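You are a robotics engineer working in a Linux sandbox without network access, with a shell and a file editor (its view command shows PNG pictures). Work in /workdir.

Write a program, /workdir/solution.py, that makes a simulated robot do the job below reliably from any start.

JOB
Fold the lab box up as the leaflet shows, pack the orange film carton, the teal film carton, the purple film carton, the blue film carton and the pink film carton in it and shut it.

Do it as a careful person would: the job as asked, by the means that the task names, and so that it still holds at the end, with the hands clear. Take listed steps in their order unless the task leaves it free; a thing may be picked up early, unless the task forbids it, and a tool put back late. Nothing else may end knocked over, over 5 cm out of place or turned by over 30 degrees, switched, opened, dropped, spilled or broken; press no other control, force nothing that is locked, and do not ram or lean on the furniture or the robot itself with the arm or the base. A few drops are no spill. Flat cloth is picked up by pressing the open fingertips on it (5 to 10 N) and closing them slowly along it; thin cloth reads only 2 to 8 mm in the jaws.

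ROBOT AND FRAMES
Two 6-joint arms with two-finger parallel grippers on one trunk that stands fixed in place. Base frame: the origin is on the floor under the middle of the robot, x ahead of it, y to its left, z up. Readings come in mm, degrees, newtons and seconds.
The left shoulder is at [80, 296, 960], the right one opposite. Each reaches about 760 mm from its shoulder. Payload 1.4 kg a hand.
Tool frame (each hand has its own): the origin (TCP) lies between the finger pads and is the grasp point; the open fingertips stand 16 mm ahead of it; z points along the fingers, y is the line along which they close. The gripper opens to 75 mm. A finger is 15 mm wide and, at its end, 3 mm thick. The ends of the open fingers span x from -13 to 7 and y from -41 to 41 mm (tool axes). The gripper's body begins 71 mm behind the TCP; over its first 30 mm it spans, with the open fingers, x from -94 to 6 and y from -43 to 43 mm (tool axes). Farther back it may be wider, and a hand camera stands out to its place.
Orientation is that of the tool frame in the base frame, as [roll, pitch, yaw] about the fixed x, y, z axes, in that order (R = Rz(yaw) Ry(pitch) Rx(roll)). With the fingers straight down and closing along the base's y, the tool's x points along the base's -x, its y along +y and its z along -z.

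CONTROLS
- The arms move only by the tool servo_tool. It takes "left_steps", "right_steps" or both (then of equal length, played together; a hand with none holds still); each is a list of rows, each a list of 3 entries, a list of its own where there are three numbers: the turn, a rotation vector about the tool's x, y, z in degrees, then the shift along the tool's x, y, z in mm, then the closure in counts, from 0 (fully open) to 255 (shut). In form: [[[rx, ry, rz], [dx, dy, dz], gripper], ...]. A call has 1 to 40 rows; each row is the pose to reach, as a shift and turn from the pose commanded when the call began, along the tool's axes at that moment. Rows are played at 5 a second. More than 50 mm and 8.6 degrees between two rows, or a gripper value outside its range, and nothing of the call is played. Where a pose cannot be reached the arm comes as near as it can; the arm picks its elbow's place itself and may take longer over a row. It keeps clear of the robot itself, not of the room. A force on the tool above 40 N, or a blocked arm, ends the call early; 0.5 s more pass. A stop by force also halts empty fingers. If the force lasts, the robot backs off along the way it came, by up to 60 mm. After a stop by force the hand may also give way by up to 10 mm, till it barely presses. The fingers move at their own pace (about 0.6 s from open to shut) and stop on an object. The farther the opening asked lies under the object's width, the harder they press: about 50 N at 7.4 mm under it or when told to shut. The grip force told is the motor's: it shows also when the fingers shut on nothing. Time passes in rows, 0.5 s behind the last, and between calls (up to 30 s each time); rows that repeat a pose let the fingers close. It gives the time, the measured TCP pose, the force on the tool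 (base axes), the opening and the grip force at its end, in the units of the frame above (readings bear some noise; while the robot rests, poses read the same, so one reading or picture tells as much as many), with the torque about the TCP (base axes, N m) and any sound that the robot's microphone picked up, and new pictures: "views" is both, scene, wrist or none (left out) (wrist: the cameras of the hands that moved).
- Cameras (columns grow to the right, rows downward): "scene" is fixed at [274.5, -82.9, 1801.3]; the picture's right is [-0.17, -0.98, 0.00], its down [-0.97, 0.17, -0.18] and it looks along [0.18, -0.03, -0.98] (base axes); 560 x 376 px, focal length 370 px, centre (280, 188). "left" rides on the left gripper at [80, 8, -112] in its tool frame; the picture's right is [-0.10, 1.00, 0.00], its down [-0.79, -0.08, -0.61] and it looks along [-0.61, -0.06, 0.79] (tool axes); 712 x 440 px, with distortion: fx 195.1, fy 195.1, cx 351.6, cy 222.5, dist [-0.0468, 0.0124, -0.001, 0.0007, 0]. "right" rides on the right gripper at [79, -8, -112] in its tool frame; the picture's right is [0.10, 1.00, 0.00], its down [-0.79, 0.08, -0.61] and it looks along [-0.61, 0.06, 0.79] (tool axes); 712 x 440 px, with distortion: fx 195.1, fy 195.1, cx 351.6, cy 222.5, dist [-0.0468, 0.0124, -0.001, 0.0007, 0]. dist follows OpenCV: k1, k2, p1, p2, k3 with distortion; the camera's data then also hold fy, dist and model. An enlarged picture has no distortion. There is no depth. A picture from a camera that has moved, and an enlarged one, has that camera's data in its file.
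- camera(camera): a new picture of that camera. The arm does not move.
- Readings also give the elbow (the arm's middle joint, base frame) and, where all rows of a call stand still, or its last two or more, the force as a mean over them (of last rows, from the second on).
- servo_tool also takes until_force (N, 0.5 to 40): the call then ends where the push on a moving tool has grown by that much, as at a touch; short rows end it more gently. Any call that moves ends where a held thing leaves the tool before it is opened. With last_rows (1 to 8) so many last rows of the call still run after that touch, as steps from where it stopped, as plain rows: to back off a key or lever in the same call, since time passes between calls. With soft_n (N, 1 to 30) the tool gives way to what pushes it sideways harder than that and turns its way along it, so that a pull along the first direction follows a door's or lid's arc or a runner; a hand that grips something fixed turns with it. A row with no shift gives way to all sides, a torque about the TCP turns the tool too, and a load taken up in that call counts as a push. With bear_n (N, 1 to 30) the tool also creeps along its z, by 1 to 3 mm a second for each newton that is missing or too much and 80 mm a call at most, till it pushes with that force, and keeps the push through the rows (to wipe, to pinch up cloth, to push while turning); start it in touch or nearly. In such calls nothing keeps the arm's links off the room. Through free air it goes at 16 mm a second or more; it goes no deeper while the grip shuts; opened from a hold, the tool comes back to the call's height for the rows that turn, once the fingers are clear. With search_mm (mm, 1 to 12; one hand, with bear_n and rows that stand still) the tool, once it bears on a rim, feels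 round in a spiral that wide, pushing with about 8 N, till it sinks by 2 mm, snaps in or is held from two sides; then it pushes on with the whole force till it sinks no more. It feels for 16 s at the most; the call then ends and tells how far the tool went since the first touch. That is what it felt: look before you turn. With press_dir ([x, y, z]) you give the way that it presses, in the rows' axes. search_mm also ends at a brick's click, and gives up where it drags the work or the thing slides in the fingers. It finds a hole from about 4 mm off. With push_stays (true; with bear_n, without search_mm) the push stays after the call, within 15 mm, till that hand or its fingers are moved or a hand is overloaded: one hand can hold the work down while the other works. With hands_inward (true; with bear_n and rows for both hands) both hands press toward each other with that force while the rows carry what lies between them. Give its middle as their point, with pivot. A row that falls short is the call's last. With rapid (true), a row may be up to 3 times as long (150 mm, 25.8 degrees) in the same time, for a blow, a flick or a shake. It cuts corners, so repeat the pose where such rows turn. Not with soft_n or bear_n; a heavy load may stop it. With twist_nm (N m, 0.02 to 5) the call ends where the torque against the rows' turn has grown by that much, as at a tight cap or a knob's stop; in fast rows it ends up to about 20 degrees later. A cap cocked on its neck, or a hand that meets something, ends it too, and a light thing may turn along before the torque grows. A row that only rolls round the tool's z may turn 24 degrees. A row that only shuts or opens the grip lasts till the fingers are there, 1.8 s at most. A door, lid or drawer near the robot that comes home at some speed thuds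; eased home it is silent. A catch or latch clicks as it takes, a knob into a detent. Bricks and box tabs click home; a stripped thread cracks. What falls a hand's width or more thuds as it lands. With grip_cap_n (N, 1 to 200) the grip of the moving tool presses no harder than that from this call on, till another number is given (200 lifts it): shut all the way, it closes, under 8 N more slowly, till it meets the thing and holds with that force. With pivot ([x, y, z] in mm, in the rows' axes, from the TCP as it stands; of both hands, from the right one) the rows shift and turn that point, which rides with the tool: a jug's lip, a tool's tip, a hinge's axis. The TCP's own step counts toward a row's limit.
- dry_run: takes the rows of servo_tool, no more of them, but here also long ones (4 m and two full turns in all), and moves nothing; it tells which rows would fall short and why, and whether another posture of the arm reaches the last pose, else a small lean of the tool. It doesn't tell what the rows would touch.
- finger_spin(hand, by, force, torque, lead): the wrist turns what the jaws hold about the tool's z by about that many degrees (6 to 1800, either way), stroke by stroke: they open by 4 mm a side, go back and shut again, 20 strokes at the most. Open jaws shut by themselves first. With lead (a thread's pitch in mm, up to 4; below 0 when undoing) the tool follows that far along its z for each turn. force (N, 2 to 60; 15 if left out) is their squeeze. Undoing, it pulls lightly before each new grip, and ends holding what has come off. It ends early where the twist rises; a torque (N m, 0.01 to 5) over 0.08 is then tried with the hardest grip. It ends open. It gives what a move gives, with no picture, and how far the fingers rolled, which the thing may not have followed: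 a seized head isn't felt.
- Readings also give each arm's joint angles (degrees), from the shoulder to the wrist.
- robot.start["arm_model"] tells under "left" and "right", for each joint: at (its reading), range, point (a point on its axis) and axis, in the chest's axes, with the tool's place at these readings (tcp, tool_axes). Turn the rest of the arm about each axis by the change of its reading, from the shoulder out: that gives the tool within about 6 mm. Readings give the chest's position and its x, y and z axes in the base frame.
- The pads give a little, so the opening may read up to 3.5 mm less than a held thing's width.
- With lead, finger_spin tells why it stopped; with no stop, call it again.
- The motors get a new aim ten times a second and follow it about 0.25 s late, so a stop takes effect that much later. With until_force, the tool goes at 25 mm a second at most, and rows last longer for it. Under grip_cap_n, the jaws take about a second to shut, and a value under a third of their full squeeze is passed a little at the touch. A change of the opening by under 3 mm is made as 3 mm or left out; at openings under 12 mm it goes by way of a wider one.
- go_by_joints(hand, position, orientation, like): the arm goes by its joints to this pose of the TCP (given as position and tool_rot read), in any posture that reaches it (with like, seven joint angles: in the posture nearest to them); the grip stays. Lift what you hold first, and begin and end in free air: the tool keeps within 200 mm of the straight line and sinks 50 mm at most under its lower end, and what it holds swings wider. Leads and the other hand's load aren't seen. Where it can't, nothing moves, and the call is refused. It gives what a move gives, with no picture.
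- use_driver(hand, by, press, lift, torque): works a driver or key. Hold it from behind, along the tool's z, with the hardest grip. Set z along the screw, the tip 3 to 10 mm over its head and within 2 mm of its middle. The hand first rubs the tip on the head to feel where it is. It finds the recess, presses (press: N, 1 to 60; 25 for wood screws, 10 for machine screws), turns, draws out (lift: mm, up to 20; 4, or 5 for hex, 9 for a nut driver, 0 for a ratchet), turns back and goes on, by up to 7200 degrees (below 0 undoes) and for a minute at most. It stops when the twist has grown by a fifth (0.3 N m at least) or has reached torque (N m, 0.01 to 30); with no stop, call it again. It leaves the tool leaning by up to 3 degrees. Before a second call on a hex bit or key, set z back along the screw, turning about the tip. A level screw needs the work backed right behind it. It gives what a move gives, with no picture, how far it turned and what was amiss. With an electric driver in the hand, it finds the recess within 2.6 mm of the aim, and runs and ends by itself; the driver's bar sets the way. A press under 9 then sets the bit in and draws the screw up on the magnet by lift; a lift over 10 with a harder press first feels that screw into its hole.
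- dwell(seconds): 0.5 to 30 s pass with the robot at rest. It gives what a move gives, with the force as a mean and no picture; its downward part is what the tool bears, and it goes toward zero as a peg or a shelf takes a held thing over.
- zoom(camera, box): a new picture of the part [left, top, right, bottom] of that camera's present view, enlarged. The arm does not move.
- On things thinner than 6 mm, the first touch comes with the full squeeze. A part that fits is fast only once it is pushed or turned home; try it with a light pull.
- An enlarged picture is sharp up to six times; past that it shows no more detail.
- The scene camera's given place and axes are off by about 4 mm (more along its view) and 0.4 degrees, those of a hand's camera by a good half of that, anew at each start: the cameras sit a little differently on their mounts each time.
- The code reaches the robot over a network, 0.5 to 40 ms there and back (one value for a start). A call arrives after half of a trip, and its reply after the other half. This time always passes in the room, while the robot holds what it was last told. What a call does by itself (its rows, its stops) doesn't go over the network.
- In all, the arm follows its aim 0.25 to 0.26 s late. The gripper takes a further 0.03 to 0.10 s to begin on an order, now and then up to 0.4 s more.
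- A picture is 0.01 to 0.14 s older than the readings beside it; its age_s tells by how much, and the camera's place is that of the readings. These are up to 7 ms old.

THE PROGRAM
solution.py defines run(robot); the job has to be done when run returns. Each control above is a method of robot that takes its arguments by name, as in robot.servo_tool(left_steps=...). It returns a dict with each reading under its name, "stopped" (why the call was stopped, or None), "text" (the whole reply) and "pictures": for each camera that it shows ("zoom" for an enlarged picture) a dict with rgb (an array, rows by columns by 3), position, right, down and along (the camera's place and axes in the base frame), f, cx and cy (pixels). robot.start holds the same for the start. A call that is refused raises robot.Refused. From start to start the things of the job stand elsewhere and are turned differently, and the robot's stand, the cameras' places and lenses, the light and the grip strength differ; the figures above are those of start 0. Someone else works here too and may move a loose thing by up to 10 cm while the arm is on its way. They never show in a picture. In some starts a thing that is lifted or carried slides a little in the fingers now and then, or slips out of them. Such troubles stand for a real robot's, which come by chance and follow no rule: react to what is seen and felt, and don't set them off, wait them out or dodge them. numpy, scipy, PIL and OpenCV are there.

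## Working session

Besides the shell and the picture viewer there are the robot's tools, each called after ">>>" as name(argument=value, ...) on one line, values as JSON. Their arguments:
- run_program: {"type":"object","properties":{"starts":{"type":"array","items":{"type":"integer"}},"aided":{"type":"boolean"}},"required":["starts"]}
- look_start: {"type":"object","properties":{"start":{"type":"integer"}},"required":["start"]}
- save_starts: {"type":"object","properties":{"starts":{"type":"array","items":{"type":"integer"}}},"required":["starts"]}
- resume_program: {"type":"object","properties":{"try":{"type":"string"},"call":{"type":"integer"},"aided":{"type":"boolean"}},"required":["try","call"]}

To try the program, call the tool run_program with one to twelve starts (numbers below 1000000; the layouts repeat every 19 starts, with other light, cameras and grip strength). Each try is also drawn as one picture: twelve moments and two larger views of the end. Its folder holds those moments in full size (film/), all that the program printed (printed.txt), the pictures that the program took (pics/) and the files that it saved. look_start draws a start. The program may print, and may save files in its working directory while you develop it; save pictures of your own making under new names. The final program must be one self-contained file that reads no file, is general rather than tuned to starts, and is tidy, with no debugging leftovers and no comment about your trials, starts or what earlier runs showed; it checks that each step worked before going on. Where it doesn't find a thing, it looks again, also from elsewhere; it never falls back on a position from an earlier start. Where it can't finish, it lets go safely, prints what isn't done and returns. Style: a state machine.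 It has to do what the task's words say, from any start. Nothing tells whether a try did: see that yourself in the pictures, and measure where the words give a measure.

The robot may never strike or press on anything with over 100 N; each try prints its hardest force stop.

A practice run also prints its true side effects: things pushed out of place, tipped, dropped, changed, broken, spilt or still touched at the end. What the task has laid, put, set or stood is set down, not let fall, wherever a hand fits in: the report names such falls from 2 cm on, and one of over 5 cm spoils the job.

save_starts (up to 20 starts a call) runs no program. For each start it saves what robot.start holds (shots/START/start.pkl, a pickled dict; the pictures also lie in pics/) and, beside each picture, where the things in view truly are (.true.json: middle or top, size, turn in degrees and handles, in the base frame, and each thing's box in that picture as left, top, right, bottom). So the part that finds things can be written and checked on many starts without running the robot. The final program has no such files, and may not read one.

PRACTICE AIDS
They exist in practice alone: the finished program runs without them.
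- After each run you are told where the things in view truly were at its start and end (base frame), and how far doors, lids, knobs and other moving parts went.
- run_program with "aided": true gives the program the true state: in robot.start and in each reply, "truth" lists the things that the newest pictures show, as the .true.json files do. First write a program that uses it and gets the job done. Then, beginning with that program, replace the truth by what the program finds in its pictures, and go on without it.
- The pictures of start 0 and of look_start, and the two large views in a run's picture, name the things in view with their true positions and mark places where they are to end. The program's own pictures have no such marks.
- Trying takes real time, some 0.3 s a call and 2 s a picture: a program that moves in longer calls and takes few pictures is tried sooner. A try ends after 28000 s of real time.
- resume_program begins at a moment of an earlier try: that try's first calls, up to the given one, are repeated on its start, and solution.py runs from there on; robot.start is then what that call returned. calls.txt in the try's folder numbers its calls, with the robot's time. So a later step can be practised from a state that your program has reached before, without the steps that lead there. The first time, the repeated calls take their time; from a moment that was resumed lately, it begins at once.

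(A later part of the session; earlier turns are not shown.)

```bash
cd /workdir && ls && ls src tools view runs && cat mk && cat src/a_geom.py src/b_model.py
```

```text
mk
pics
runs
shots
solution.py
src
start0
tools
view
runs:
002_start0
003_start1
003_start20
003_start5
004_start0
004_start16
005_start8
006_start8
007_start8
008_start10
009_start8
010_start8

src:
a_geom.py
b_model.py
c_picture.py
d_tips.py
dev0.py
e1.py
e2.py
e3.py
e4.py
e5.py
lib0.py

tools:
errfit.py
fr.py
kinfit.py
mont.py
plot.py
pnp0.py
rect.py

view:
D.pkl
a.png
b.png
rect.png
state_009_23.pkl
state_010_23.pkl
state_010_73.pkl
#!/bin/bash
cd /workdir; cat src/[a-d]_*.py src/dev0.py src/$1.py > solution.py
import numpy as np
import cv2
from scipy.spatial.transform import Rotation

HANDS = ("left", "right")
SIDE = {"left": 1, "right": -1}


# ---------------------------------------------------------------- poses and arm kinematics

def rot(axis, degrees):
    c, s = np.cos(np.radians(degrees)), np.sin(np.radians(degrees))
    return np.array({"x": [[1, 0, 0], [0, c, -s], [0, s, c]],
                     "y": [[c, 0, s], [0, 1, 0], [-s, 0, c]],
                     "z": [[c, -s, 0], [s, c, 0], [0, 0, 1]]}[axis], float)


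def pose(rotation=np.eye(3), position=(0, 0, 0)):
    T = np.eye(4)
    T[:3, :3], T[:3, 3] = rotation, position
    return T


def shift(x, y, z):
    return pose(position=(x, y, z))


def inverse(T):
    return pose(T[:3, :3].T, -T[:3, :3].T @ T[:3, 3])


def apply(T, points):
    return np.asarray(points, float) @ T[:3, :3].T + T[:3, 3]


def turn_of(rotation):
    """Rotation vector in degrees."""
    return Rotation.from_matrix(rotation).as_rotvec(degrees=True)


def turned(vector):
    return cv2.Rodrigues(np.radians(np.asarray(vector, float)))[0]


def blend(A, B, s):
    rotation = A[:3, :3] @ turned(s * turn_of(A[:3, :3].T @ B[:3, :3]))
    return pose(rotation, (1 - s) * A[:3, 3] + s * B[:3, 3])


def unit(v):
    v = np.asarray(v, float)
    return v / np.linalg.norm(v, axis=-1, keepdims=True)


def wrap(degrees, period=360):
    return (degrees + period / 2) % period - period / 2


def yaw_of(T):
    return np.degrees(np.arctan2(T[1, 0], T[0, 0]))


DOWN = np.diag([-1.0, 1.0, -1.0])
SHOULDER, UPPER_ARM, FOREARM, ELBOW_SET, WRIST, HAND, FINGER_SET = 20, 264, 245, 60, 74.2, 166.1, 44
JOINT_RANGE = np.array([[-148, 173], [-88, 118], [2, 175], [-88, 88], [2, 178], [-118, 118]], float)


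def arm_base(hand):
    return np.array([60.0, 300.0 * SIDE[hand], 960.0])


def chain(hand, q):
    """The tool's pose, and a point and the axis of each joint."""
    s = SIDE[hand]
    links = [("z", -s, q[0], (SHOULDER, 0, 0)), ("y", 1, q[1], (0, 0, UPPER_ARM)),
             ("y", 1, q[2], (-ELBOW_SET, 0, FOREARM)), ("y", 1, q[3], (0, 0, WRIST)),
             ("x", -s, q[4] - 90, (0, 0, 0)), ("z", -s, q[5], (FINGER_SET, 0, HAND))]
    R, p, points, axes = np.eye(3), arm_base(hand), [], []
    for axis, sign, angle, link in links:
        points.append(p)
        axes.append(sign * R[:, "xyz".index(axis)])
        R = R @ rot(axis, sign * angle)
        p = p + R @ link
    return pose(R, p), np.array(points), np.array(axes)


def forward(hand, q):
    return chain(hand, q)[0]


def jacobian(hand, q):
    """Tool shift (mm) and turn (degrees) for each degree of each joint."""
    T, points, axes = chain(hand, q)
    return np.vstack([np.radians(np.cross(axes, T[:3, 3] - points)).T, axes.T])


def joints_for(hand, T):
    """Joint angles for a tool pose, and the margin in degrees to the nearest limit."""
    s = SIDE[hand]
    wrist = apply(T, (-FINGER_SET, 0, -HAND)) - arm_base(hand)
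    heading = np.degrees(np.arctan2(wrist[1], wrist[0]))
    M = rot("z", -heading) @ T[:3, :3]
    pitch = np.arctan2(M[0, 2], M[2, 2])
    lean = np.degrees(-np.arcsin(np.clip(M[1, 2], -1, 1)))
    roll = np.degrees(np.arctan2(M[1, 0], M[1, 1]))
    out = np.hypot(wrist[0], wrist[1]) - SHOULDER - WRIST * np.sin(pitch)
    up = wrist[2] - WRIST * np.cos(pitch)
    fore = np.hypot(FOREARM, ELBOW_SET)
    cosine = (out ** 2 + up ** 2 - UPPER_ARM ** 2 - fore ** 2) / (2 * UPPER_ARM * fore)
    bend = np.arccos(np.clip(cosine, -1, 1))
    q2 = np.arctan2(out, up) - np.arctan2(fore * np.sin(bend), UPPER_ARM + fore * np.cos(bend))
    q3 = bend + np.arctan2(ELBOW_SET, FOREARM)
    q = np.array([-s * heading, np.degrees(q2), np.degrees(q3), wrap(np.degrees(pitch - q2 - q3)),
                  90 - s * lean, -s * roll])
    stretch = np.degrees(bend) - 12 - 200 * max(cosine - 1, 0)
    return q, min((q - JOINT_RANGE[:, 0]).min(), (JOINT_RANGE[:, 1] - q).min(), stretch)


# ---------------------------------------------------------------- the box
# Box frame: origin on the table under the middle of the floor panel, y towards the front wall,
# z up. "far" is the +x side, "near" the -x side. Outlines are those of the flat blank.

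CARD = 3.0
HALF_X, HALF_Y, WALL = 81.5, 76.5, 48.0
EAR_Y = 73.2


def mirrored(points):
    return [(-x, y) for x, y in points[::-1]]


def symmetric(points):
    return points + mirrored(points)


def build_panels():
    """name: (parent, point on the crease, crease direction, outline, indices of its cut edges)"""
    inner = [(78, 131.6), (75.3, 176.8), (62.7, 176.8), (59.6, 179.8), (29.4, 179.8), (26.7, 176.8)]
    panels = {
        "floor": (None, (0, 0), (1, 0), symmetric([(81.5, -76.5), (81.5, 76.5)]), ()),
        "front": ("floor", (0, 76.5), (1, 0), symmetric([(82.7, 76.5), (82.7, 124.6)]), (0, 2)),
        "rim": ("front", (0, 124.6), (1, 0), symmetric([(78.3, 124.6), (78, 131.6)]), (0, 2)),
        "inner": ("rim", (0, 131.6), (1, 0), symmetric(inner), range(11)),
        "back": ("floor", (0, -76.5), (-1, 0), symmetric([(81.3, -124.3), (81.3, -76.5)]), (0, 2)),
        "lid": ("back", (0, -124.3), (-1, 0), symmetric([(77.3, -267.6), (77.3, -124.3)]), ()),
        "flap": ("lid", (0, -267.6), (-1, 0), symmetric([(59.8, -306.7), (71.6, -267.6)]), (0, 1, 2)),
    }
    side = [(81.5, -73.2), (129.2, -73.2), (129.2, 73.2), (81.5, 73.2)]
    front_ear = [(85, 73.2), (127.1, 73.2), (127.1, 113), (117, 132.5), (85, 132.5)]
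    back_ear = [(85, -128.1), (117, -128.1), (127.1, -108.6), (127.1, -73.2), (85, -73.2)]
    wing = [(77.3, -260.3), (116.4, -244.5), (116.4, -174.8), (108.7, -159), (101, -147),
            (91.2, -136.7), (85, -132.5), (77.3, -131)]
    for name, s in (("far", 1), ("near", -1)):
        for part, parent, point, axis, outline, cut in (
                ("side", "floor", (s * 81.5, 0), (0, -s), side, (1,)),
                ("front ear", name + " side", (0, 73.2), (1, 0), front_ear, (1, 2, 3, 4)),
                ("back ear", name + " side", (0, -73.2), (-1, 0), back_ear, (0, 1, 2, 4)),
                ("wing", "lid", (s * 77.3, 0), (0, -s), wing, range(7))):
            if s < 0:
                outline, cut = mirrored(outline), [(-2 - i) % len(outline) for i in cut]
            panels[f"{name} {part}"] = (parent, point, axis, outline, cut)
    return panels


PANELS = build_panels()
SLOTS = [[(x, 67.5), (x, 72.2), (x + 36.5, 72.2), (x + 36.5, 67.5)] for x in (-63, 26.5)]


def panel_poses(angles):
    """For each panel, the map from the flat blank to the box folded by these crease angles."""
    poses = {None: np.eye(4)}
    for name, (parent, point, axis, _, _) in PANELS.items():
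        R, p = turned(np.array([*axis, 0]) * angles.get(name, 0.0)), np.array([*point, CARD / 2])
        poses[name] = poses[parent] @ pose(R, p - R @ p)
    return poses


def edge_samples(outline, edges, spacing):
    """Points along edges of an anticlockwise outline, with outward normals."""
    points, normals = [], []
    for i in edges:
        a, b = np.array(outline[i], float), np.array(outline[(i + 1) % len(outline)], float)
        count = int(np.linalg.norm(b - a) / spacing - 0.5)
        for k in range(count):
            points.append([*(a + (b - a) * (k + 1) / (count + 1)), 0])
            normals.append(unit([b[1] - a[1], a[0] - b[0], 0]))
    return np.reshape(points, (-1, 3)), np.reshape(normals, (-1, 3))


def inside(outline, points):
    """Which points lie in the convex hull of an outline."""
    hull = cv2.convexHull(np.float32(outline))[:, 0]
    along, to = np.roll(hull, -1, 0) - hull, points[..., None, :2] - hull
    return (along[:, 0] * to[..., 1] - along[:, 1] * to[..., 0] > 0).all(-1)


def blank_edges():
    """Samples of the flat blank's border with the table."""
    parts = [edge_samples(p[3], p[4], 4) for p in PANELS.values()]
    points, normals = (np.vstack(x) for x in zip(*parts))
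    free = ~np.any([inside(p[3], points + 6 * normals) for p in PANELS.values()], axis=0)
    parts = [(points[free], normals[free])] + [edge_samples(s, (0, 2), 4) for s in SLOTS]
    return tuple(np.vstack(x) for x in zip(*parts))
```

```bash
cd /workdir && cat src/c_picture.py src/d_tips.py src/dev0.py src/e5.py
```

```text
# ---------------------------------------------------------------- pictures

class Picture:
    """A picture with its lens. `place` is the camera's pose as the robot reports it."""

    def __init__(self, data):
        self.rgb = np.asarray(data["rgb"], np.float32)
        self.height, self.width = self.rgb.shape[:2]
        self.focal = np.array([data["f"], data.get("fy") or data["f"]], float)
        self.centre = np.array([data["cx"], data["cy"]], float) - 0.5
        self.lens = np.zeros(5) if data.get("dist") is None else np.array(data["dist"], float)
        axes = np.column_stack([data["right"], data["down"], data["along"]])
        self.place = pose(Rotation.from_matrix(axes).as_matrix(), data["position"])

    def project(self, points):
        """Pixels of points given in the camera's frame."""
        depth = np.maximum(points[..., 2], 1.0)
        x, y = points[..., 0] / depth, points[..., 1] / depth
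        k1, k2, p1, p2, k3 = self.lens
        r = np.minimum(x * x + y * y, 9)
        gain = 1 + r * (k1 + r * (k2 + r * k3))
        bent = np.stack([x * gain + 2 * p1 * x * y + p2 * (r + 2 * x * x),
                         y * gain + p1 * (r + 2 * y * y) + 2 * p2 * x * y], -1)
        return np.clip(bent * self.focal + self.centre, -9999, 9999)

    def rays(self, pixels):
        matrix = np.array([[self.focal[0], 0, self.centre[0]], [0, self.focal[1], self.centre[1]], [0, 0, 1]])
        flat = cv2.undistortPoints(np.asarray(pixels, float).reshape(-1, 1, 2), matrix, self.lens)[:, 0]
        return unit(np.column_stack([flat, np.ones(len(flat))]))

    def holds(self, pixels, border=3):
        return ((pixels > border) & (pixels < np.array([self.width, self.height]) - 1 - border)).all(-1)


def sample(image, pixels):
    flat = np.asarray(pixels, np.float32).reshape(-1, 2)
    padded = np.resize(flat, (-(-len(flat) // 256), 256, 2))
    values = cv2.remap(image, padded, None, cv2.INTER_LINEAR, borderMode=cv2.BORDER_REPLICATE)
    return values.reshape(-1, *image.shape[2:])[:len(flat)].reshape(*np.shape(pixels)[:-1], *image.shape[2:])


FINGERTIP = np.array([7.0, 0.0, 13.6])   # the corner of the shut fingers that the hand camera sees
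TIP_THICKNESS = 3.1


def mount_from_fingertips(picture, mount, opening):
    """Correct a hand camera's place on its tool from an enlarged view of the fingertips over card."""
    eye = mount[:3, 3]
    look = unit((FINGERTIP - eye) * (1, 0, 1))
    up = np.array([look[2], 0, -look[0]])
    step = 0.1
    heights, tips = np.arange(14, -16, -step), []
    warmth = cv2.GaussianBlur(picture.rgb[..., 0] - 0.7 * picture.rgb[..., 2], (0, 0), 1)
    for s in (-1, 1):
        across = s * (opening / 2 + np.arange(-12, 16, step))
        grid = FINGERTIP + heights[:, None, None] * up + across[None, :, None] * np.array([0, 1, 0])
        patch = sample(warmth, picture.project(apply(inverse(mount), grid)))
        dark = np.percentile(patch, 2)
        card = cv2.morphologyEx(patch, cv2.MORPH_CLOSE, np.ones((1, 71)))
        finger = (patch < (dark + card) / 2) & (card > dark + 8) | (patch < dark + 6)
        count, labels, stats, _ = cv2.connectedComponentsWithStats(
            cv2.morphologyEx(finger.astype(np.uint8), cv2.MORPH_OPEN, np.ones((5, 5))))
        if count < 2:
            return None
        best = 1 + stats[1:, cv2.CC_STAT_AREA].argmax()
        top = stats[best, cv2.CC_STAT_TOP]
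        rows = [np.flatnonzero(row == best) for row in labels[top + 8:top + 20]]
        if top == 0 or len(rows) < 12 or not all(10 < len(row) < 70 for row in rows):
            return None
        outer = np.mean([across[row[-1]] for row in rows])
        tips.append(FINGERTIP + heights[top] * up + (0, outer, 0))
    scale = (opening + 2 * TIP_THICKNESS) / (tips[1][1] - tips[0][1])
    return shift(*(FINGERTIP - eye - scale * (np.mean(tips, 0) - eye))) @ mount

import pickle, time, sys
from scipy.optimize import least_squares
np.set_printoptions(precision=1,suppress=True,linewidth=200)
LOG=open('log.txt','w')
def log(*a): print(*a,file=LOG,flush=True)
STIFF=np.array([80,80,80,10,10,10.])
FRIC=np.array([.42,1.05,.78,.6,.62,.6]); SAG=np.array([0,.17,.11,.03,0,0])
class Arm:
    def __init__(s,h,r):
        s.h=h;s.off=np.zeros(6);s.trim=np.zeros(6);s.read(r);s.cmd=s.reading;s.sign=np.zeros(6);s.push=np.zeros(3);s.open=75
        s.mount=inverse(s.reading)@Picture(r['pictures'][h]).place if h in r.get('pictures',{}) else None
        s.goal=s.pose()
    def read(s,r):
        h=s.h;s.reading=U=pose(Rotation.from_euler('xyz',r[h+'_tool_rot'],degrees=True).as_matrix(),r[h+'_position'])
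        q=np.delete(r[h+'_joint angles'],2);T=forward(h,q);J=jacobian(h,q)
        e=np.r_[U[:3,3]-T[:3,3],turn_of(U[:3,:3]@T[:3,:3].T)];W=np.array([1/.15]*3+[1/.035]*3)
        s.q=q+np.linalg.lstsq(np.vstack([J*W[:,None],np.eye(6)/.035]),np.r_[e*W,np.zeros(6)],rcond=None)[0]
        s.F=np.array(r.get(h+'_mean force',r[h+'_contact_force']));s.opening=r[h+'_opening']
    def pose(s): return forward(s.h,s.q+s.off+s.trim)
    def rows(s,P,force=None):
        out=[];q0=s.q;I=inverse(s.cmd)
        for k,(T,o,*f) in enumerate(P):
            if f: force=f[0]
            q,m=joints_for(s.h,T);q=q-s.off-s.trim
            if m<2: log('!!! limit',s.h,q,m)
            d=q-q0;s.sign=np.clip(s.sign+d/.03,-1,1);q0=q
            qc=q+FRIC*s.sign-SAG
            s.push=s.push+np.clip((np.zeros(3) if force is None else force)-s.push,[-1.5,-1.5,-6],[1.5,1.5,6]);qc=qc+np.degrees(np.degrees(jacobian(s.h,q)[:3]).T@s.push/1000/STIFF)
            qc=np.clip(qc,JOINT_RANGE[:,0]+1.5,JOINT_RANGE[:,1]-1.5)
            s.qc=qc;s.goal=T;s.open=o
            out.append((forward(s.h,qc),int(round(255*(1-o/75)))))
        return out
def card_score(p):
    im=p.rgb;return (im[...,0]-im[...,2])/(im.sum(-1)+30)
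def unhid(u): return ~((u[:,1]>190)&(abs(u[:,0]-350)<60+(u[:,1]-190)))
BP,BN=blank_edges()
def fit_blank(p,C,ranges=(30,20,12,6,3,3),keep=None):
    im=p.rgb;ch=card_score(p);fine=im[...,0]-im[...,2]*.8;P,N=(BP,BN) if keep is None else (BP[keep(BP)],BN[keep(BP)])
    for rng in ranges:
        X=P.copy();X[:,2]=np.where(((C[:3,3]-P)*N).sum(1)>0,0,3)
        I=inverse(C);Xc=apply(I,X);u=p.project(Xc);t=unit(p.project(apply(I,X+np.cross(N,[0,0,.5])))-u+1e-9);n=np.c_[-t[:,1],t[:,0]];n*=np.sign(((p.project(apply(I,X+.5*N))-u)*n).sum(1))[:,None]
        ok=(Xc[:,2]>20)&p.holds(u)&unhid(u)
        s=np.arange(-rng-2,rng+2.1,.5);v=sample(ch if rng>4 else fine,u[:,None]+s[None,:,None]*n[:,None])
        g=v[:,:-4]-v[:,4:];k=np.clip(g.argmax(1),1,g.shape[1]-2);i=np.arange(len(k));a,b,c=g[i,k-1],g[i,k],g[i,k+1]
        d=s[2:-2][k]+.5*np.clip(.5*(a-c)/(a-2*b+c-1e-9),-1,1);ok&=b>(0.03 if rng>4 else 8)
        tg=u+d[:,None]*n
        f=lambda x:((p.project(apply(inverse(C@pose(turned(x[:3]),x[3:])),X[ok]))-tg[ok])*n[ok]).sum(1)
        o=least_squares(f,np.zeros(6),loss='cauchy',f_scale=max(.4,rng/8),max_nfev=8);C=C@pose(turned(o.x[:3]),o.x[3:])
    return C,ok.sum(),np.median(abs(o.fun))
NAMES={'left side':'far side','right side':'near side','front wall':'front','wall top':'rim','inner wall':'inner','back wall':'back','lid flap':'flap','lid':'lid','left lid wing':'far wing','right lid wing':'near wing','left front ear':'far front ear','right front ear':'near front ear','left back ear':'far back ear','right back ear':'near back ear'}
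class Bot:
    def __init__(s,robot):
        s.r=robot;s.a={h:Arm(h,robot.start) for h in HANDS};s.ang={};s.note(robot.start);s.n=0
        s.scene=Picture(robot.start['pictures']['scene'])
    def note(s,r):
        for t in r.get('truth',[]):
            if t['name']=='lab box': s.tb=t;s.B=pose(rot('z',t['yaw']-180),t['centre'][:2]+[740])
            if t['name'][8:] in NAMES: s.ang[NAMES[t['name'][8:]]]=t['now']
    def state(s): return (s.tb['centre'],s.tb['yaw'],s.tb['tilt'],{k:v for k,v in s.ang.items() if abs(v)>.6})
    def call(s,f,**k):
        r=getattr(s.r,f)(**k);s.n+=1;s.note(r);s.last=r
        if 'time_s' in r and 'left_position' in r:
            for a in s.a.values(): a.read(r)
        if r.get('stopped'): log('STOP',r['stopped'])
        for l in r['text'].split('\n'):
            if not any(l.startswith(x) for x in ('time','left_','right_','chest','left joints','right joints')) and 'times;' not in l and f!='camera': log('TEXT',l[:200])
        return r
    def sync(s,h,T):
        s.call('go_by_joints',hand=h,position=T[:3,3].tolist(),orientation=Rotation.from_matrix(T[:3,:3]).as_euler('xyz',degrees=True).tolist());s.a[h].cmd=s.a[h].goal=T
    def play(s,P,force={},**kw):
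        n=max(map(len,P.values()));P={h:p+[p[-1]]*(n-len(p)) for h,p in P.items()}
        C={h:[(s.a[h].cmd,0)]+s.a[h].rows(p,force.get(h)) for h,p in P.items()};R={h:[] for h in P}
        for k in range(n):
            m=1+int(max(max(np.linalg.norm(c[k][0][:3,3]-c[k+1][0][:3,3])/48,np.linalg.norm(turn_of(c[k][0][:3,:3].T@c[k+1][0][:3,:3]))/8.4) for c in C.values()))
            for h,c in C.items(): R[h]+=[(blend(c[k][0],c[k+1][0],(i+1)/m),c[k+1][1]) for i in range(m)]
        for k in range(0,len(R[h]),40):
            A={}
            for h in R:
                I=inverse(s.a[h].cmd);A[h+'_steps']=[[turn_of((I@T)[:3,:3]).tolist(),(I@T)[:3,3].tolist(),g] for T,g in R[h][k:k+40]];s.a[h].cmd=R[h][k:k+40][-1][0]
            r=s.call('servo_tool',**A,**kw)
        return r
    def line(s,h,Ts,o=None,step=25,deg=6):
        a=s.a[h];A=a.goal;out=[]
        for T in Ts:
            n=int(max(1,np.ceil(np.linalg.norm(T[:3,3]-A[:3,3])/step),np.ceil(np.linalg.norm(turn_of(T[:3,:3].T@A[:3,:3]))/deg)))
            out+=[(blend(A,T,(k+1)/n),a.open if o is None else o) for k in range(n)];A=T
        return out
    def go(s,h,*Ts,o=None,step=25,deg=6,hold=0,force=None,**kw):
        P=s.line(h,Ts,o,step,deg);return s.play({h:P+[P[-1]]*hold},{h:force},**kw)
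    def pic(s,h): return Picture(s.call('camera',camera=h)['pictures'][h])
    def seen(s,h,**kw):
        a=s.a[h];p=s.pic(h);C,n,e=fit_blank(p,inverse(s.B)@a.pose()@a.mount,**kw);return s.B@C@inverse(a.mount)
    def calib(s,h,poses):
        a=s.a[h];D=[]
        s.go(h,poses[0],o=75);M=mount_from_fingertips(Picture(s.call('zoom',camera=h,box=[275,155,430,250])['pictures']['zoom']),a.mount,75);log('mount',(M-a.mount)[:3,3]);a.mount=M
        for T in poses: s.go(h,T);D.append((a.q,s.seen(h)))
        def res(x): return np.r_[np.concatenate([np.r_[forward(h,q+x)[:3,3]-U[:3,3],3*turn_of(forward(h,q+x)[:3,:3]@U[:3,:3].T)] for q,U in D]),x/3]
        o=least_squares(res,np.zeros(6));a.off=o.x;log('calib',h,o.x,o.fun.std());a.goal=a.pose()
    def trim(s,h,**kw):
        a=s.a[h];U=s.seen(h,ranges=(12,6,3,3),**kw);T=forward(h,a.q+a.off);J=jacobian(h,a.q);W=np.array([3,3,3,5,5,5.])
        e=np.r_[U[:3,3]-T[:3,3],turn_of(U[:3,:3]@T[:3,:3].T)]
        a.trim=np.linalg.lstsq(np.vstack([J*W[:,None],np.eye(6)/.5]),np.r_[e*W,np.zeros(6)],rcond=None)[0];return U
    def snap(s,tag='',at=(0,0,20),half=150):
        c=apply(inverse(s.scene.place)@s.B,at);u=s.scene.project(c);w=max(47,half*1.5*s.scene.focal[0]/c[2])
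        s.call('zoom',camera='scene',box=[int(max(0,u[0]-w)),int(max(0,u[1]-w/1.5)),int(min(560,u[0]+w)),int(min(376,u[1]+w/1.5))])
        log(s.n,tag,s.state(),*[f"{h[0]} {(inverse(s.B)@a.pose())[:3,3]} F{a.F} o{a.opening}" for h,a in s.a.items() if a.pose()[2,3]<950])

def tool(R,tip,at=(0,0,16)):
    R=R@DOWN;return pose(R,np.array(tip,float)-R@at)
def setup(robot):
    b=Bot(robot)
    for h in HANDS: b.sync(h,pose(DOWN,[300,300*SIDE[h],980]))
    for h in HANDS:
        b.calib(h,[b.B@pose(DOWN,[-20,0,80]),b.B@pose(DOWN,[-20,60*SIDE[h],180]),b.B@pose(rot('z',-70*SIDE[h])@DOWN,[60,60*SIDE[h],80])]);b.go(h,pose(DOWN,[320,250*SIDE[h],900]))
    return b
def press(b,h,R,xy,F=10,o=0,z=3):
    B=b.B;b.go(h,B@tool(R,[*xy,z+70]),B@tool(R,[*xy,z+8]),o=o);b.go(h,B@tool(R,[*xy,z-1]),step=3);b.go(h,b.a[h].goal,force=np.array([0,0,-F]),hold=2)
def save(b):
    pickle.dump({h:vars(a) for h,a in b.a.items()},open('/workdir/view/state_%s_%d.pkl'%(os.getcwd().split('/')[-1][:3],b.n),'wb'));log('SAVED',b.n)
def resume(robot,name):
    b=Bot.__new__(Bot);b.r=robot;b.ang={};b.n=int(name.split('_')[1]);b.a={}
    for h,v in pickle.load(open('/workdir/view/state_%s.pkl'%name,'rb')).items(): b.a[h]=Arm.__new__(Arm);vars(b.a[h]).update(v)
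    b.scene=b.pic('scene');return b
import os
def run(robot):
    b=setup(robot);B=b.B
    press(b,'right',rot('x',35)@rot('z',90),(0,-110),F=18,o=75)
    save(b)
    h='left';at=(2,37.5,16);Y=10
    for tilt,N in ((5,4),(15,4),(25,4),(15,8)):
        B=b.B;R=rot('x',-20)@rot('y',tilt)@rot('z',-90);log('TRY',tilt,N)
        R=rot('y',tilt)@rot('x',-15)@rot('z',-90)
        b.go(h,B@tool(R,[137,Y,60],at),B@tool(R,[137,Y,10],at),o=75);b.trim(h)
        b.go(h,B@tool(R,[136,Y,0],at),step=3,force=np.array([0,0,-2]))
        b.go(h,B@tool(R,[129,Y,0],at),step=2,force=B[:3,:3]@[-N,0,-1],hold=2);b.snap('edge');log((inverse(B)@b.seen(h)@[*at,1]))
        def arc(a0,a1):
            P=[]
            for a in np.radians(np.linspace(a0,a1,int(abs(a1-a0)/2)+1)[1:]):
                u=np.array([np.cos(a),0,np.sin(a)]);P.append((B@tool(R,np.array([81.5,Y,0])+47.7*u,at),75,B[:3,:3]@(-N*u)))
            b.play({h:P});b.snap('arc %d'%a1)
        for a in range(0,60,10):
            arc(a,a+10)
            if a>0 and b.ang['far side']<2: break
        b.go(h,shift(20,0,25)@b.a[h].goal,step=5);b.snap('released')
        if b.ang['far side']>3: break
    b.call('dwell',seconds=5);b.snap('5s');save(b)
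```

View /workdir/start0/pics/000_scene.png

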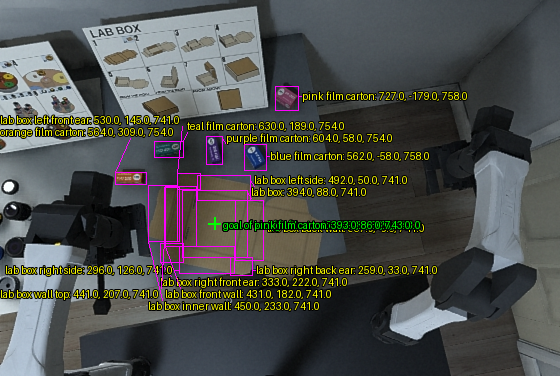

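```bash
cd /workdir && cat runs/010_start8/log.txt | tail -40; ls runs/010_start8 runs/010_start8/pics | head -80; cat shots/8/pics/*scene.true.json | head -150
```

```text
!!! limit left [ 31.7  86.4  12.5  98.   63.9 -67.3] -46.59476706483065
!!! limit left [ 31.7  86.6  12.5  97.7  63.9 -67.3] -45.912803136532645
!!! limit left [ 31.7  86.9  12.5  97.5  63.9 -67.3] -45.24976990224382
!!! limit left [ 31.8  86.9  12.5  97.4  63.9 -67.2] -42.63104131373433
!!! limit left [ 31.9  86.9  12.5  97.4  63.8 -67.1] -40.02143157360035
!!! limit left [ 32.   86.8  12.5  97.4  63.8 -67.1] -37.420939966296395
!!! limit left [ 32.   86.8  12.5  97.4  63.8 -67. ] -34.82956576864632
!!! limit left [ 32.   86.8  12.5  97.4  63.8 -67. ] -34.82956576864632
!!! limit left [ 32.   86.8  12.5  97.4  63.8 -67. ] -34.82956576864632
52 edge ([333.0, 28.0, 741.0], 173.0, 0, {'far side': 1.3, 'near back ear': 1.3, 'far back ear': 1.3}) l [132.6  -5.3  28.2] F[-0.7  2.8  3.1] o75.0 r [  -4.  -123.6   14.1] F[-1.5 -2.8 25. ] o75.0
[168.8  -9.    1.9   1. ]
!!! limit left [ 32.   86.6  12.5  97.6  63.8 -67. ] -35.27235584247846
!!! limit left [ 32.   86.5  12.5  97.7  63.8 -67. ] -35.341663707827244
!!! limit left [ 32.   86.3  12.5  97.9  63.8 -67. ] -35.33310642990427
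!!! limit left [ 32.1  86.1  12.5  98.1  63.8 -67. ] -35.24670000186124
!!! limit left [ 32.1  85.9  12.5  98.3  63.8 -67. ] -35.0825549242633
55 arc 10 ([333.0, 28.0, 741.0], 173.0, 0, {'far side': 1.3, 'near back ear': 1.2, 'far back ear': 1.3}) l [134.1  -7.5  37.5] F[-0.7  1.6  1.3] o75.0 r [  -4.  -123.6   14.2] F[-1.  -3.3 24.7] o75.0
!!! limit left [ 32.1  85.8  12.5  98.4  63.8 -66.9] -34.840876048758
!!! limit left [ 32.1  85.6  12.5  98.6  63.8 -66.9] -34.52196230796635
!!! limit left [ 32.1  85.4  12.5  98.8  63.8 -66.9] -34.1262063319966
!!! limit left [ 32.1  85.2  12.5  98.9  63.8 -66.9] -33.654093952109
!!! limit left [ 32.2  85.   12.5  99.1  63.8 -66.8] -33.1062035922005
57 arc 20 ([333.0, 28.0, 741.0], 173.0, 0, {'far side': 1.3, 'near back ear': 1.2, 'far back ear': 1.3}) l [131.7 -11.1  36.6] F[-0.2  0.5  0. ] o75.0 r [  -4.  -123.6   14.2] F[-1.3 -3.1 25. ] o75.0
!!! limit left [ 32.   84.7  12.5  99.5  63.8 -67. ] -37.672805396971256
!!! limit left [ 31.8  84.3  12.5 100.   63.9 -67.2] -42.30134164781102
!!! limit left [ 31.7  84.   12.5 100.4  63.9 -67.4] -46.991823494523544
!!! limit left [ 31.5  83.7  12.5 100.8  63.9 -67.5] -51.74426197862204
!!! limit left [ 31.4  83.3  12.5 101.2  64.  -67.7] -56.558668031952166
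!!! limit left [ 31.2  83.   12.5 101.6  64.  -67.9] -61.43505247548114
!!! limit left [ 31.   82.7  12.5 102.   64.1 -68. ] -66.37342601825165
59 released ([333.0, 28.0, 741.0], 173.0, 0, {'far side': 1.3, 'near back ear': 1.2, 'far back ear': 1.3}) l [148.3   2.9  52.9] F[ 0.5  0.8 -1.9] o75.0 r [  -4.1 -123.5   14.2] F[-1.4 -4.  25.2] o75.0
TRY 15 8
!!! limit left [ 32.1  80.8  12.5  98.7  65.8 -66.4] -30.09276071370647
64 edge ([333.0, 28.0, 741.0], 173.0, 0, {'far side': 1.2, 'near back ear': 1.2, 'far back ear': 1.3}) l [93.4 12.6 31.9] F[ 9.9 -2.1  2.6] o75.0 r [  -4.1 -123.5   14.2] F[-1.9 -3.3 26.4] o75.0
[122.2   6.7  40.7   1. ]
67 arc 10 ([333.0, 28.0, 742.0], 173.0, 0, {'far side': 1.2, 'near back ear': 1.2, 'far back ear': 1.3}) l [93.3 12.7 33.1] F[ 8.6 -1.2 -0.1] o75.0 r [  -4.2 -123.4   14.2] F[-1.4 -2.8 25.5] o75.0
69 arc 20 ([331.0, 29.0, 742.0], 173.0, 0, {'far side': 1.1, 'near back ear': 1.2, 'far back ear': 1.3}) l [93.8 13.9 32.7] F[10.9 -3.5 -1.2] o75.0 r [  -2.7 -123.8   14.2] F[-1.6 -3.7 24.8] o75.0
71 released ([331.0, 29.0, 741.0], 173.0, 0, {'far side': 0.8, 'near back ear': 0.9, 'far back ear': 0.9}) l [118.3  14.   68.5] F[ 1.  -1.1 -0.2] o75.0 r [  -2.9 -124.1   14. ] F[-1.6 -2.3 25.1] o75.0
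73 5s ([331.0, 29.0, 741.0], 173.0, 0, {'far side': 0.8, 'near back ear': 0.9, 'far back ear': 0.9}) l [118.3  14.1  68.4] F[-0.  -0.6  0.9] o75.0 r [  -2.9 -124.1   14. ] F[-1.4 -2.5 24.7] o75.0
SAVED 73
runs/010_start8:
calls.txt
film
film.png
log.txt
pics
printed.txt
solution.py

runs/010_start8/pics:
000_left.json
000_left.png
000_right.json
000_right.png
000_scene.json
000_scene.png
005_zoom.json
005_zoom.png
007_left.json
007_left.png
009_left.json
009_left.png
012_left.json
012_left.png
016_zoom.json
016_zoom.png
018_right.json
018_right.png
020_right.json
020_right.png
023_right.json
023_right.png
031_left.json
031_left.png
034_zoom.json
034_zoom.png
035_left.json
035_left.png
037_zoom.json
037_zoom.png
040_zoom.json
040_zoom.png
042_zoom.json
042_zoom.png
044_left.json
044_left.png
048_zoom.json
048_zoom.png
049_left.json
049_left.png
051_zoom.json
051_zoom.png
053_zoom.json
053_zoom.png
056_zoom.json
056_zoom.png
058_left.json
058_left.png
061_zoom.json
061_zoom.png
062_left.json
062_left.png
065_zoom.json
065_zoom.png
067_zoom.json
067_zoom.png
069_zoom.json
069_zoom.png
072_left.json
072_left.png
075_zoom.json
075_zoom.png
076_left.json
076_left.png
078_zoom.json
078_zoom.png
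081_zoom.json
081_zoom.png
083_zoom.json
083_zoom.png
{"time_s": 0.0, "things": [{"name": "lab box", "centre": [332.0, 26.0, 741.0], "size": [163.0, 153.0, 3.0], "yaw": 173.0, "tilt": 0, "foot_top_z": [740.0, 743.0], "box": [217, 176, 311, 270]}, {"name": "orange film carton", "centre": [370.0, 309.0, 754.0], "size": [75.0, 28.0, 28.0], "yaw": 34.0, "tilt": 0, "foot_top_z": [740.0, 768.0], "box": [135, 154, 156, 190]}, {"name": "lab box inside", "top": [331.0, 25.0, 743.0], "size": [136.0, 116.0], "yaw": 173.0}, {"name": "teal film carton", "centre": [511.0, 356.0, 754.0], "size": [75.0, 28.0, 28.0], "yaw": -177.0, "tilt": 0, "foot_top_z": [740.0, 768.0]}, {"name": "purple film carton", "centre": [538.0, 54.0, 754.0], "size": [75.0, 28.0, 28.0], "yaw": -69.0, "tilt": 0, "foot_top_z": [740.0, 768.0], "box": [260, 123, 295, 142]}, {"name": "blue film carton", "centre": [502.0, -155.0, 758.0], "size": [58.0, 37.0, 37.0], "yaw": -170.0, "tilt": 0, "foot_top_z": [740.0, 777.0], "box": [354, 153, 374, 184]}, {"name": "pink film carton", "centre": [510.0, -221.0, 758.0], "size": [58.0, 37.0, 37.0], "yaw": 180.0, "tilt": 0, "foot_top_z": [740.0, 777.0], "box": [382, 156, 407, 189]}, {"name": "lab box wall top", "centre": [348.0, 154.0, 741.0], "moves": "turns", "axis": [0.99, -0.13, 0.0], "pivot": [348.0, 150.0, 741.0], "now": -0.0, "shut_open": [90.0, 0.0], "box": [195, 168, 227, 232]}, {"name": "lab box front wall", "centre": [345.0, 126.0, 741.0], "moves": "turns", "axis": [0.99, -0.13, 0.0], "pivot": [342.0, 102.0, 741.0], "now": -0.0, "shut_open": [90.0, 0.0], "box": [196, 168, 247, 242]}, {"name": "lab box right front ear", "centre": [240.0, 142.0, 741.0], "handles": [[247.0, 164.0, 741.0]], "moves": "turns", "axis": [0.99, -0.13, 0.0], "pivot": [236.0, 113.0, 741.0], "now":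 -0.0, "shut_open": [90.0, 0.0], "box": [186, 233, 217, 262]}, {"name": "lab box inner wall", "centre": [352.0, 180.0, 741.0], "handles": [[354.0, 196.0, 741.0]], "moves": "turns", "axis": [0.99, -0.13, 0.0], "pivot": [349.0, 157.0, 741.0], "now": 0.0, "shut_open": [90.0, 0.0], "box": [176, 162, 225, 231]}, {"name": "lab box right side", "centre": [227.0, 40.0, 741.0], "moves": "turns", "axis": [0.13, 0.99, 0.0], "pivot": [251.0, 37.0, 741.0], "now": -0.0, "shut_open": [90.0, 0.0], "box": [208, 243, 281, 290]}, {"name": "lab box left front ear", "centre": [449.0, 115.0, 741.0], "handles": [[443.0, 138.0, 741.0]], "moves": "turns", "axis": [0.99, -0.13, 0.0], "pivot": [446.0, 85.0, 741.0], "now": -0.0, "shut_open": [90.0, 0.0], "box": [225, 152, 257, 175]}, {"name": "lab box lid flap", "centre": [295.0, -258.0, 741.0], "handles": [[293.0, -271.0, 741.0]], "moves": "turns", "axis": [-0.99, 0.13, 0.0], "pivot": [297.0, -239.0, 741.0], "now": 0.0, "shut_open": [90.0, 0.0], "box": [370, 238, 408, 303]}, {"name": "lab box left side", "centre": [436.0, 13.0, 741.0], "moves": "turns", "axis": [-0.13, -0.99, 0.0], "pivot": [413.0, 16.0, 741.0], "now": -0.0, "shut_open": [90.0, 0.0], "box": [249, 158, 318, 200]}, {"name": "lab box back wall", "centre": [319.0, -73.0, 741.0], "moves": "turns", "axis": [-0.99, 0.13, 0.0], "pivot": [322.0, -49.0, 741.0], "now": -0.0, "shut_open": [90.0, 0.0], "box": [283, 201, 332, 279]}]}
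```

```bash
cd /workdir && cat tools/plot.py tools/mont.py; head -30 runs/010_start8/log.txt; cat runs/010_start8/pics/007_left.json; head -12 runs/010_start8/calls.txt | cut -c1-200
```

```text
import numpy as np,cv2
COL=[(200,0,0),(0,0,220),(0,150,0),(150,0,150),(0,140,200),(90,90,90),(180,180,0)]
def panel(series,title='',w=420,h=280,line=True):
    im=np.full((h,w,3),255,'u1')
    X=np.concatenate([s[0] for s in series]);Y=np.concatenate([s[1] for s in series])
    x0,x1,y0,y1=X.min(),X.max()+1e-9,Y.min(),Y.max()+1e-9
    f=lambda x,y:(int(40+(x-x0)/(x1-x0)*(w-50)),int(h-20-(y-y0)/(y1-y0)*(h-40)))
    for lo,hi,ax in((x0,x1,0),(y0,y1,1)):
        st=10**np.floor(np.log10((hi-lo)/4));st*=1 if (hi-lo)/st<9 else 2 if (hi-lo)/st<18 else 5
        for v in np.arange(np.ceil(lo/st),hi/st)*st:
            a,b=(f(v,y0),f(v,y1)) if ax==0 else (f(x0,v),f(x1,v))
            cv2.line(im,a,b,(220,220,220));cv2.putText(im,'%g'%round(v,4),(a[0]-8,h-5) if ax==0 else (2,a[1]+3),0,.35,(0,0,0))
    for k,(x,y) in enumerate(series):
        p=[f(a,b) for a,b in zip(x,y)]
        for a in p: cv2.circle(im,a,2,COL[k%7],-1)
        if line: cv2.polylines(im,[np.array(p)],False,COL[k%7])
    cv2.putText(im,title,(45,13),0,.45,(0,0,0));return im
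def grid(ps,cols,out):
    ps=list(ps)
    while len(ps)%cols: ps.append(ps[0]*0+255)
    cv2.imwrite(out,np.vstack([np.hstack(ps[i:i+cols]) for i in range(0,len(ps),cols)]))
import sys
from PIL import Image, ImageDraw
def mont(files,out,cols=2,scale=1.0,label=True):
    ims=[Image.open(f).convert('RGB') for f in files]
    ims=[i.resize((int(i.width*scale),int(i.height*scale)),Image.LANCZOS) for i in ims]
    w=max(i.width for i in ims);h=max(i.height for i in ims)
    rows=(len(ims)+cols-1)//cols
    M=Image.new('RGB',(w*cols,h*rows))
    d=ImageDraw.Draw(M)
    for k,i in enumerate(ims):
        M.paste(i,((k%cols)*w,(k//cols)*h))
        if label: d.text(((k%cols)*w+3,(k//cols)*h+3),'/'.join(files[k].split('/')[-3:]),fill=(255,255,0))
    M.save(out)
if __name__=='__main__':
    mont(sys.argv[4:],sys.argv[1],int(sys.argv[2]),float(sys.argv[3]))
mount [ 0.3  1.8 -4.9]
calib left [ 0.8 -0.5  0.8 -1.1  1.8  3. ] 0.8352549159933943
mount [ 2.4 -3.7 -2. ]
calib right [-0.2 -0.1  0.9 -0.8  0.  -1. ] 0.4933881859717669
SAVED 23
TRY 5 4
28 edge ([333.0, 28.0, 741.0], 173.0, 0, {}) l [95.5 12.5 28.8] F[ 7.6 -1.5  4.1] o75.0 r [  -4.8 -124.1   13.9] F[-0.8 -3.2 25.3] o75.0
[129.5   7.2  31.2   1. ]
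31 arc 10 ([333.0, 28.0, 742.0], 173.0, 0, {}) l [88.7 11.6 30.4] F[ 7.7 -2.6  0.8] o75.0 r [  -4.8 -124.1   13.9] F[-0.7 -2.5 26.3] o75.0
33 arc 20 ([333.0, 28.0, 741.0], 173.0, 0, {}) l [88.3 12.  30.5] F[ 9.1 -3.9 -1.1] o75.0 r [  -4.1 -123.7   14.2] F[-2.6 -4.1 26.1] o75.0
35 released ([333.0, 28.0, 742.0], 173.0, 0, {'far side': 1.3, 'near back ear': 0.9, 'far back ear': 0.8}) l [112.3  13.8  65. ] F[-4.8  2.3  0.6] o75.0 r [  -4.1 -123.7   14.2] F[-1.2 -3.  24.2] o75.0
TRY 15 4
40 edge ([333.0, 28.0, 742.0], 173.0, 0, {'far side': 1.3, 'near back ear': 0.9, 'far back ear': 0.8}) l [94.4 15.1 31.9] F[ 8.9 -1.7  3.2] o75.0 r [  -4.1 -123.7   14.3] F[-1.6 -3.5 25.6] o75.0
[129.1  -2.9   4.6   1. ]
43 arc 10 ([333.0, 28.0, 744.0], 173.0, 2, {'far side': 1.6, 'back': 1.5, 'near back ear': 1.5, 'far back ear': 1.4}) l [93.6 14.9 35.3] F[ 8.3 -1.6  0.1] o75.0 r [  -4.1 -123.7   14.3] F[-2.2 -3.4 25.5] o75.0
45 arc 20 ([333.0, 28.0, 742.0], 173.0, 0, {'far side': 1.2, 'near back ear': 1.4, 'far back ear': 1.4}) l [93.1 15.  32.4] F[11.7 -4.1 -1.6] o75.0 r [  -4.1 -123.7   14.3] F[-2.4 -4.  25. ] o75.0
47 released ([333.0, 28.0, 741.0], 173.0, 0, {'far side': 1.3, 'near back ear': 1.3, 'far back ear': 1.3}) l [116.8  14.4  71.3] F[-8.2  3.2  0.1] o75.0 r [  -4.1 -123.7   14.3] F[-1.7 -3.1 24.9] o75.0
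TRY 25 4
!!! limit left [ 31.9  81.6  11.4  99.3  65.8 -66.6] -30.09276071370647
!!! limit left [ 31.4  81.4  11.4 104.4  63.8 -67.6] -58.846608916647625
!!! limit left [ 31.4  84.   11.4 101.8  63.8 -67.6] -52.49248769638911
!!! limit left [ 31.4  86.6  11.4  99.2  63.8 -67.6] -48.01548713095424
!!! limit left [ 31.7  86.1  12.5  98.3  63.9 -67.3] -47.29566171902117
!!! limit left [ 31.7  86.4  12.5  98.   63.9 -67.3] -46.59476706483065
!!! limit left [ 31.7  86.6  12.5  97.7  63.9 -67.3] -45.912803136532645
!!! limit left [ 31.7  86.9  12.5  97.5  63.9 -67.3] -45.24976990224382
!!! limit left [ 31.8  86.9  12.5  97.4  63.9 -67.2] -42.63104131373433
!!! limit left [ 31.9  86.9  12.5  97.4  63.8 -67.1] -40.02143157360035
!!! limit left [ 32.   86.8  12.5  97.4  63.8 -67.1] -37.420939966296395
!!! limit left [ 32.   86.8  12.5  97.4  63.8 -67. ] -34.82956576864632
{"position": [233.9, 44.0, 930.9], "right": [0.2183, 0.9759, -0.0012], "down": [0.7705, -0.1716, 0.6139], "along": [0.5989, -0.1349, -0.7894], "f": 195.1, "cx": 351.6, "cy": 222.5, "fy": 195.1, "dist": [-0.0468, 0.0124, -0.001, 0.0007, 0], "model": "radial", "age_s": 0.021}1 1.1 s go_by_joints
2 2.1 s go_by_joints
3 5.2 s servo_tool
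4 5.3 s zoom
5 6.0 s servo_tool
6 6.0 s camera
7 7.7 s servo_tool
8 7.7 s camera
9 10.7 s servo_tool
10 10.7 s camera
11 14.2 s servo_tool
12 17.7 s servo_tool
```

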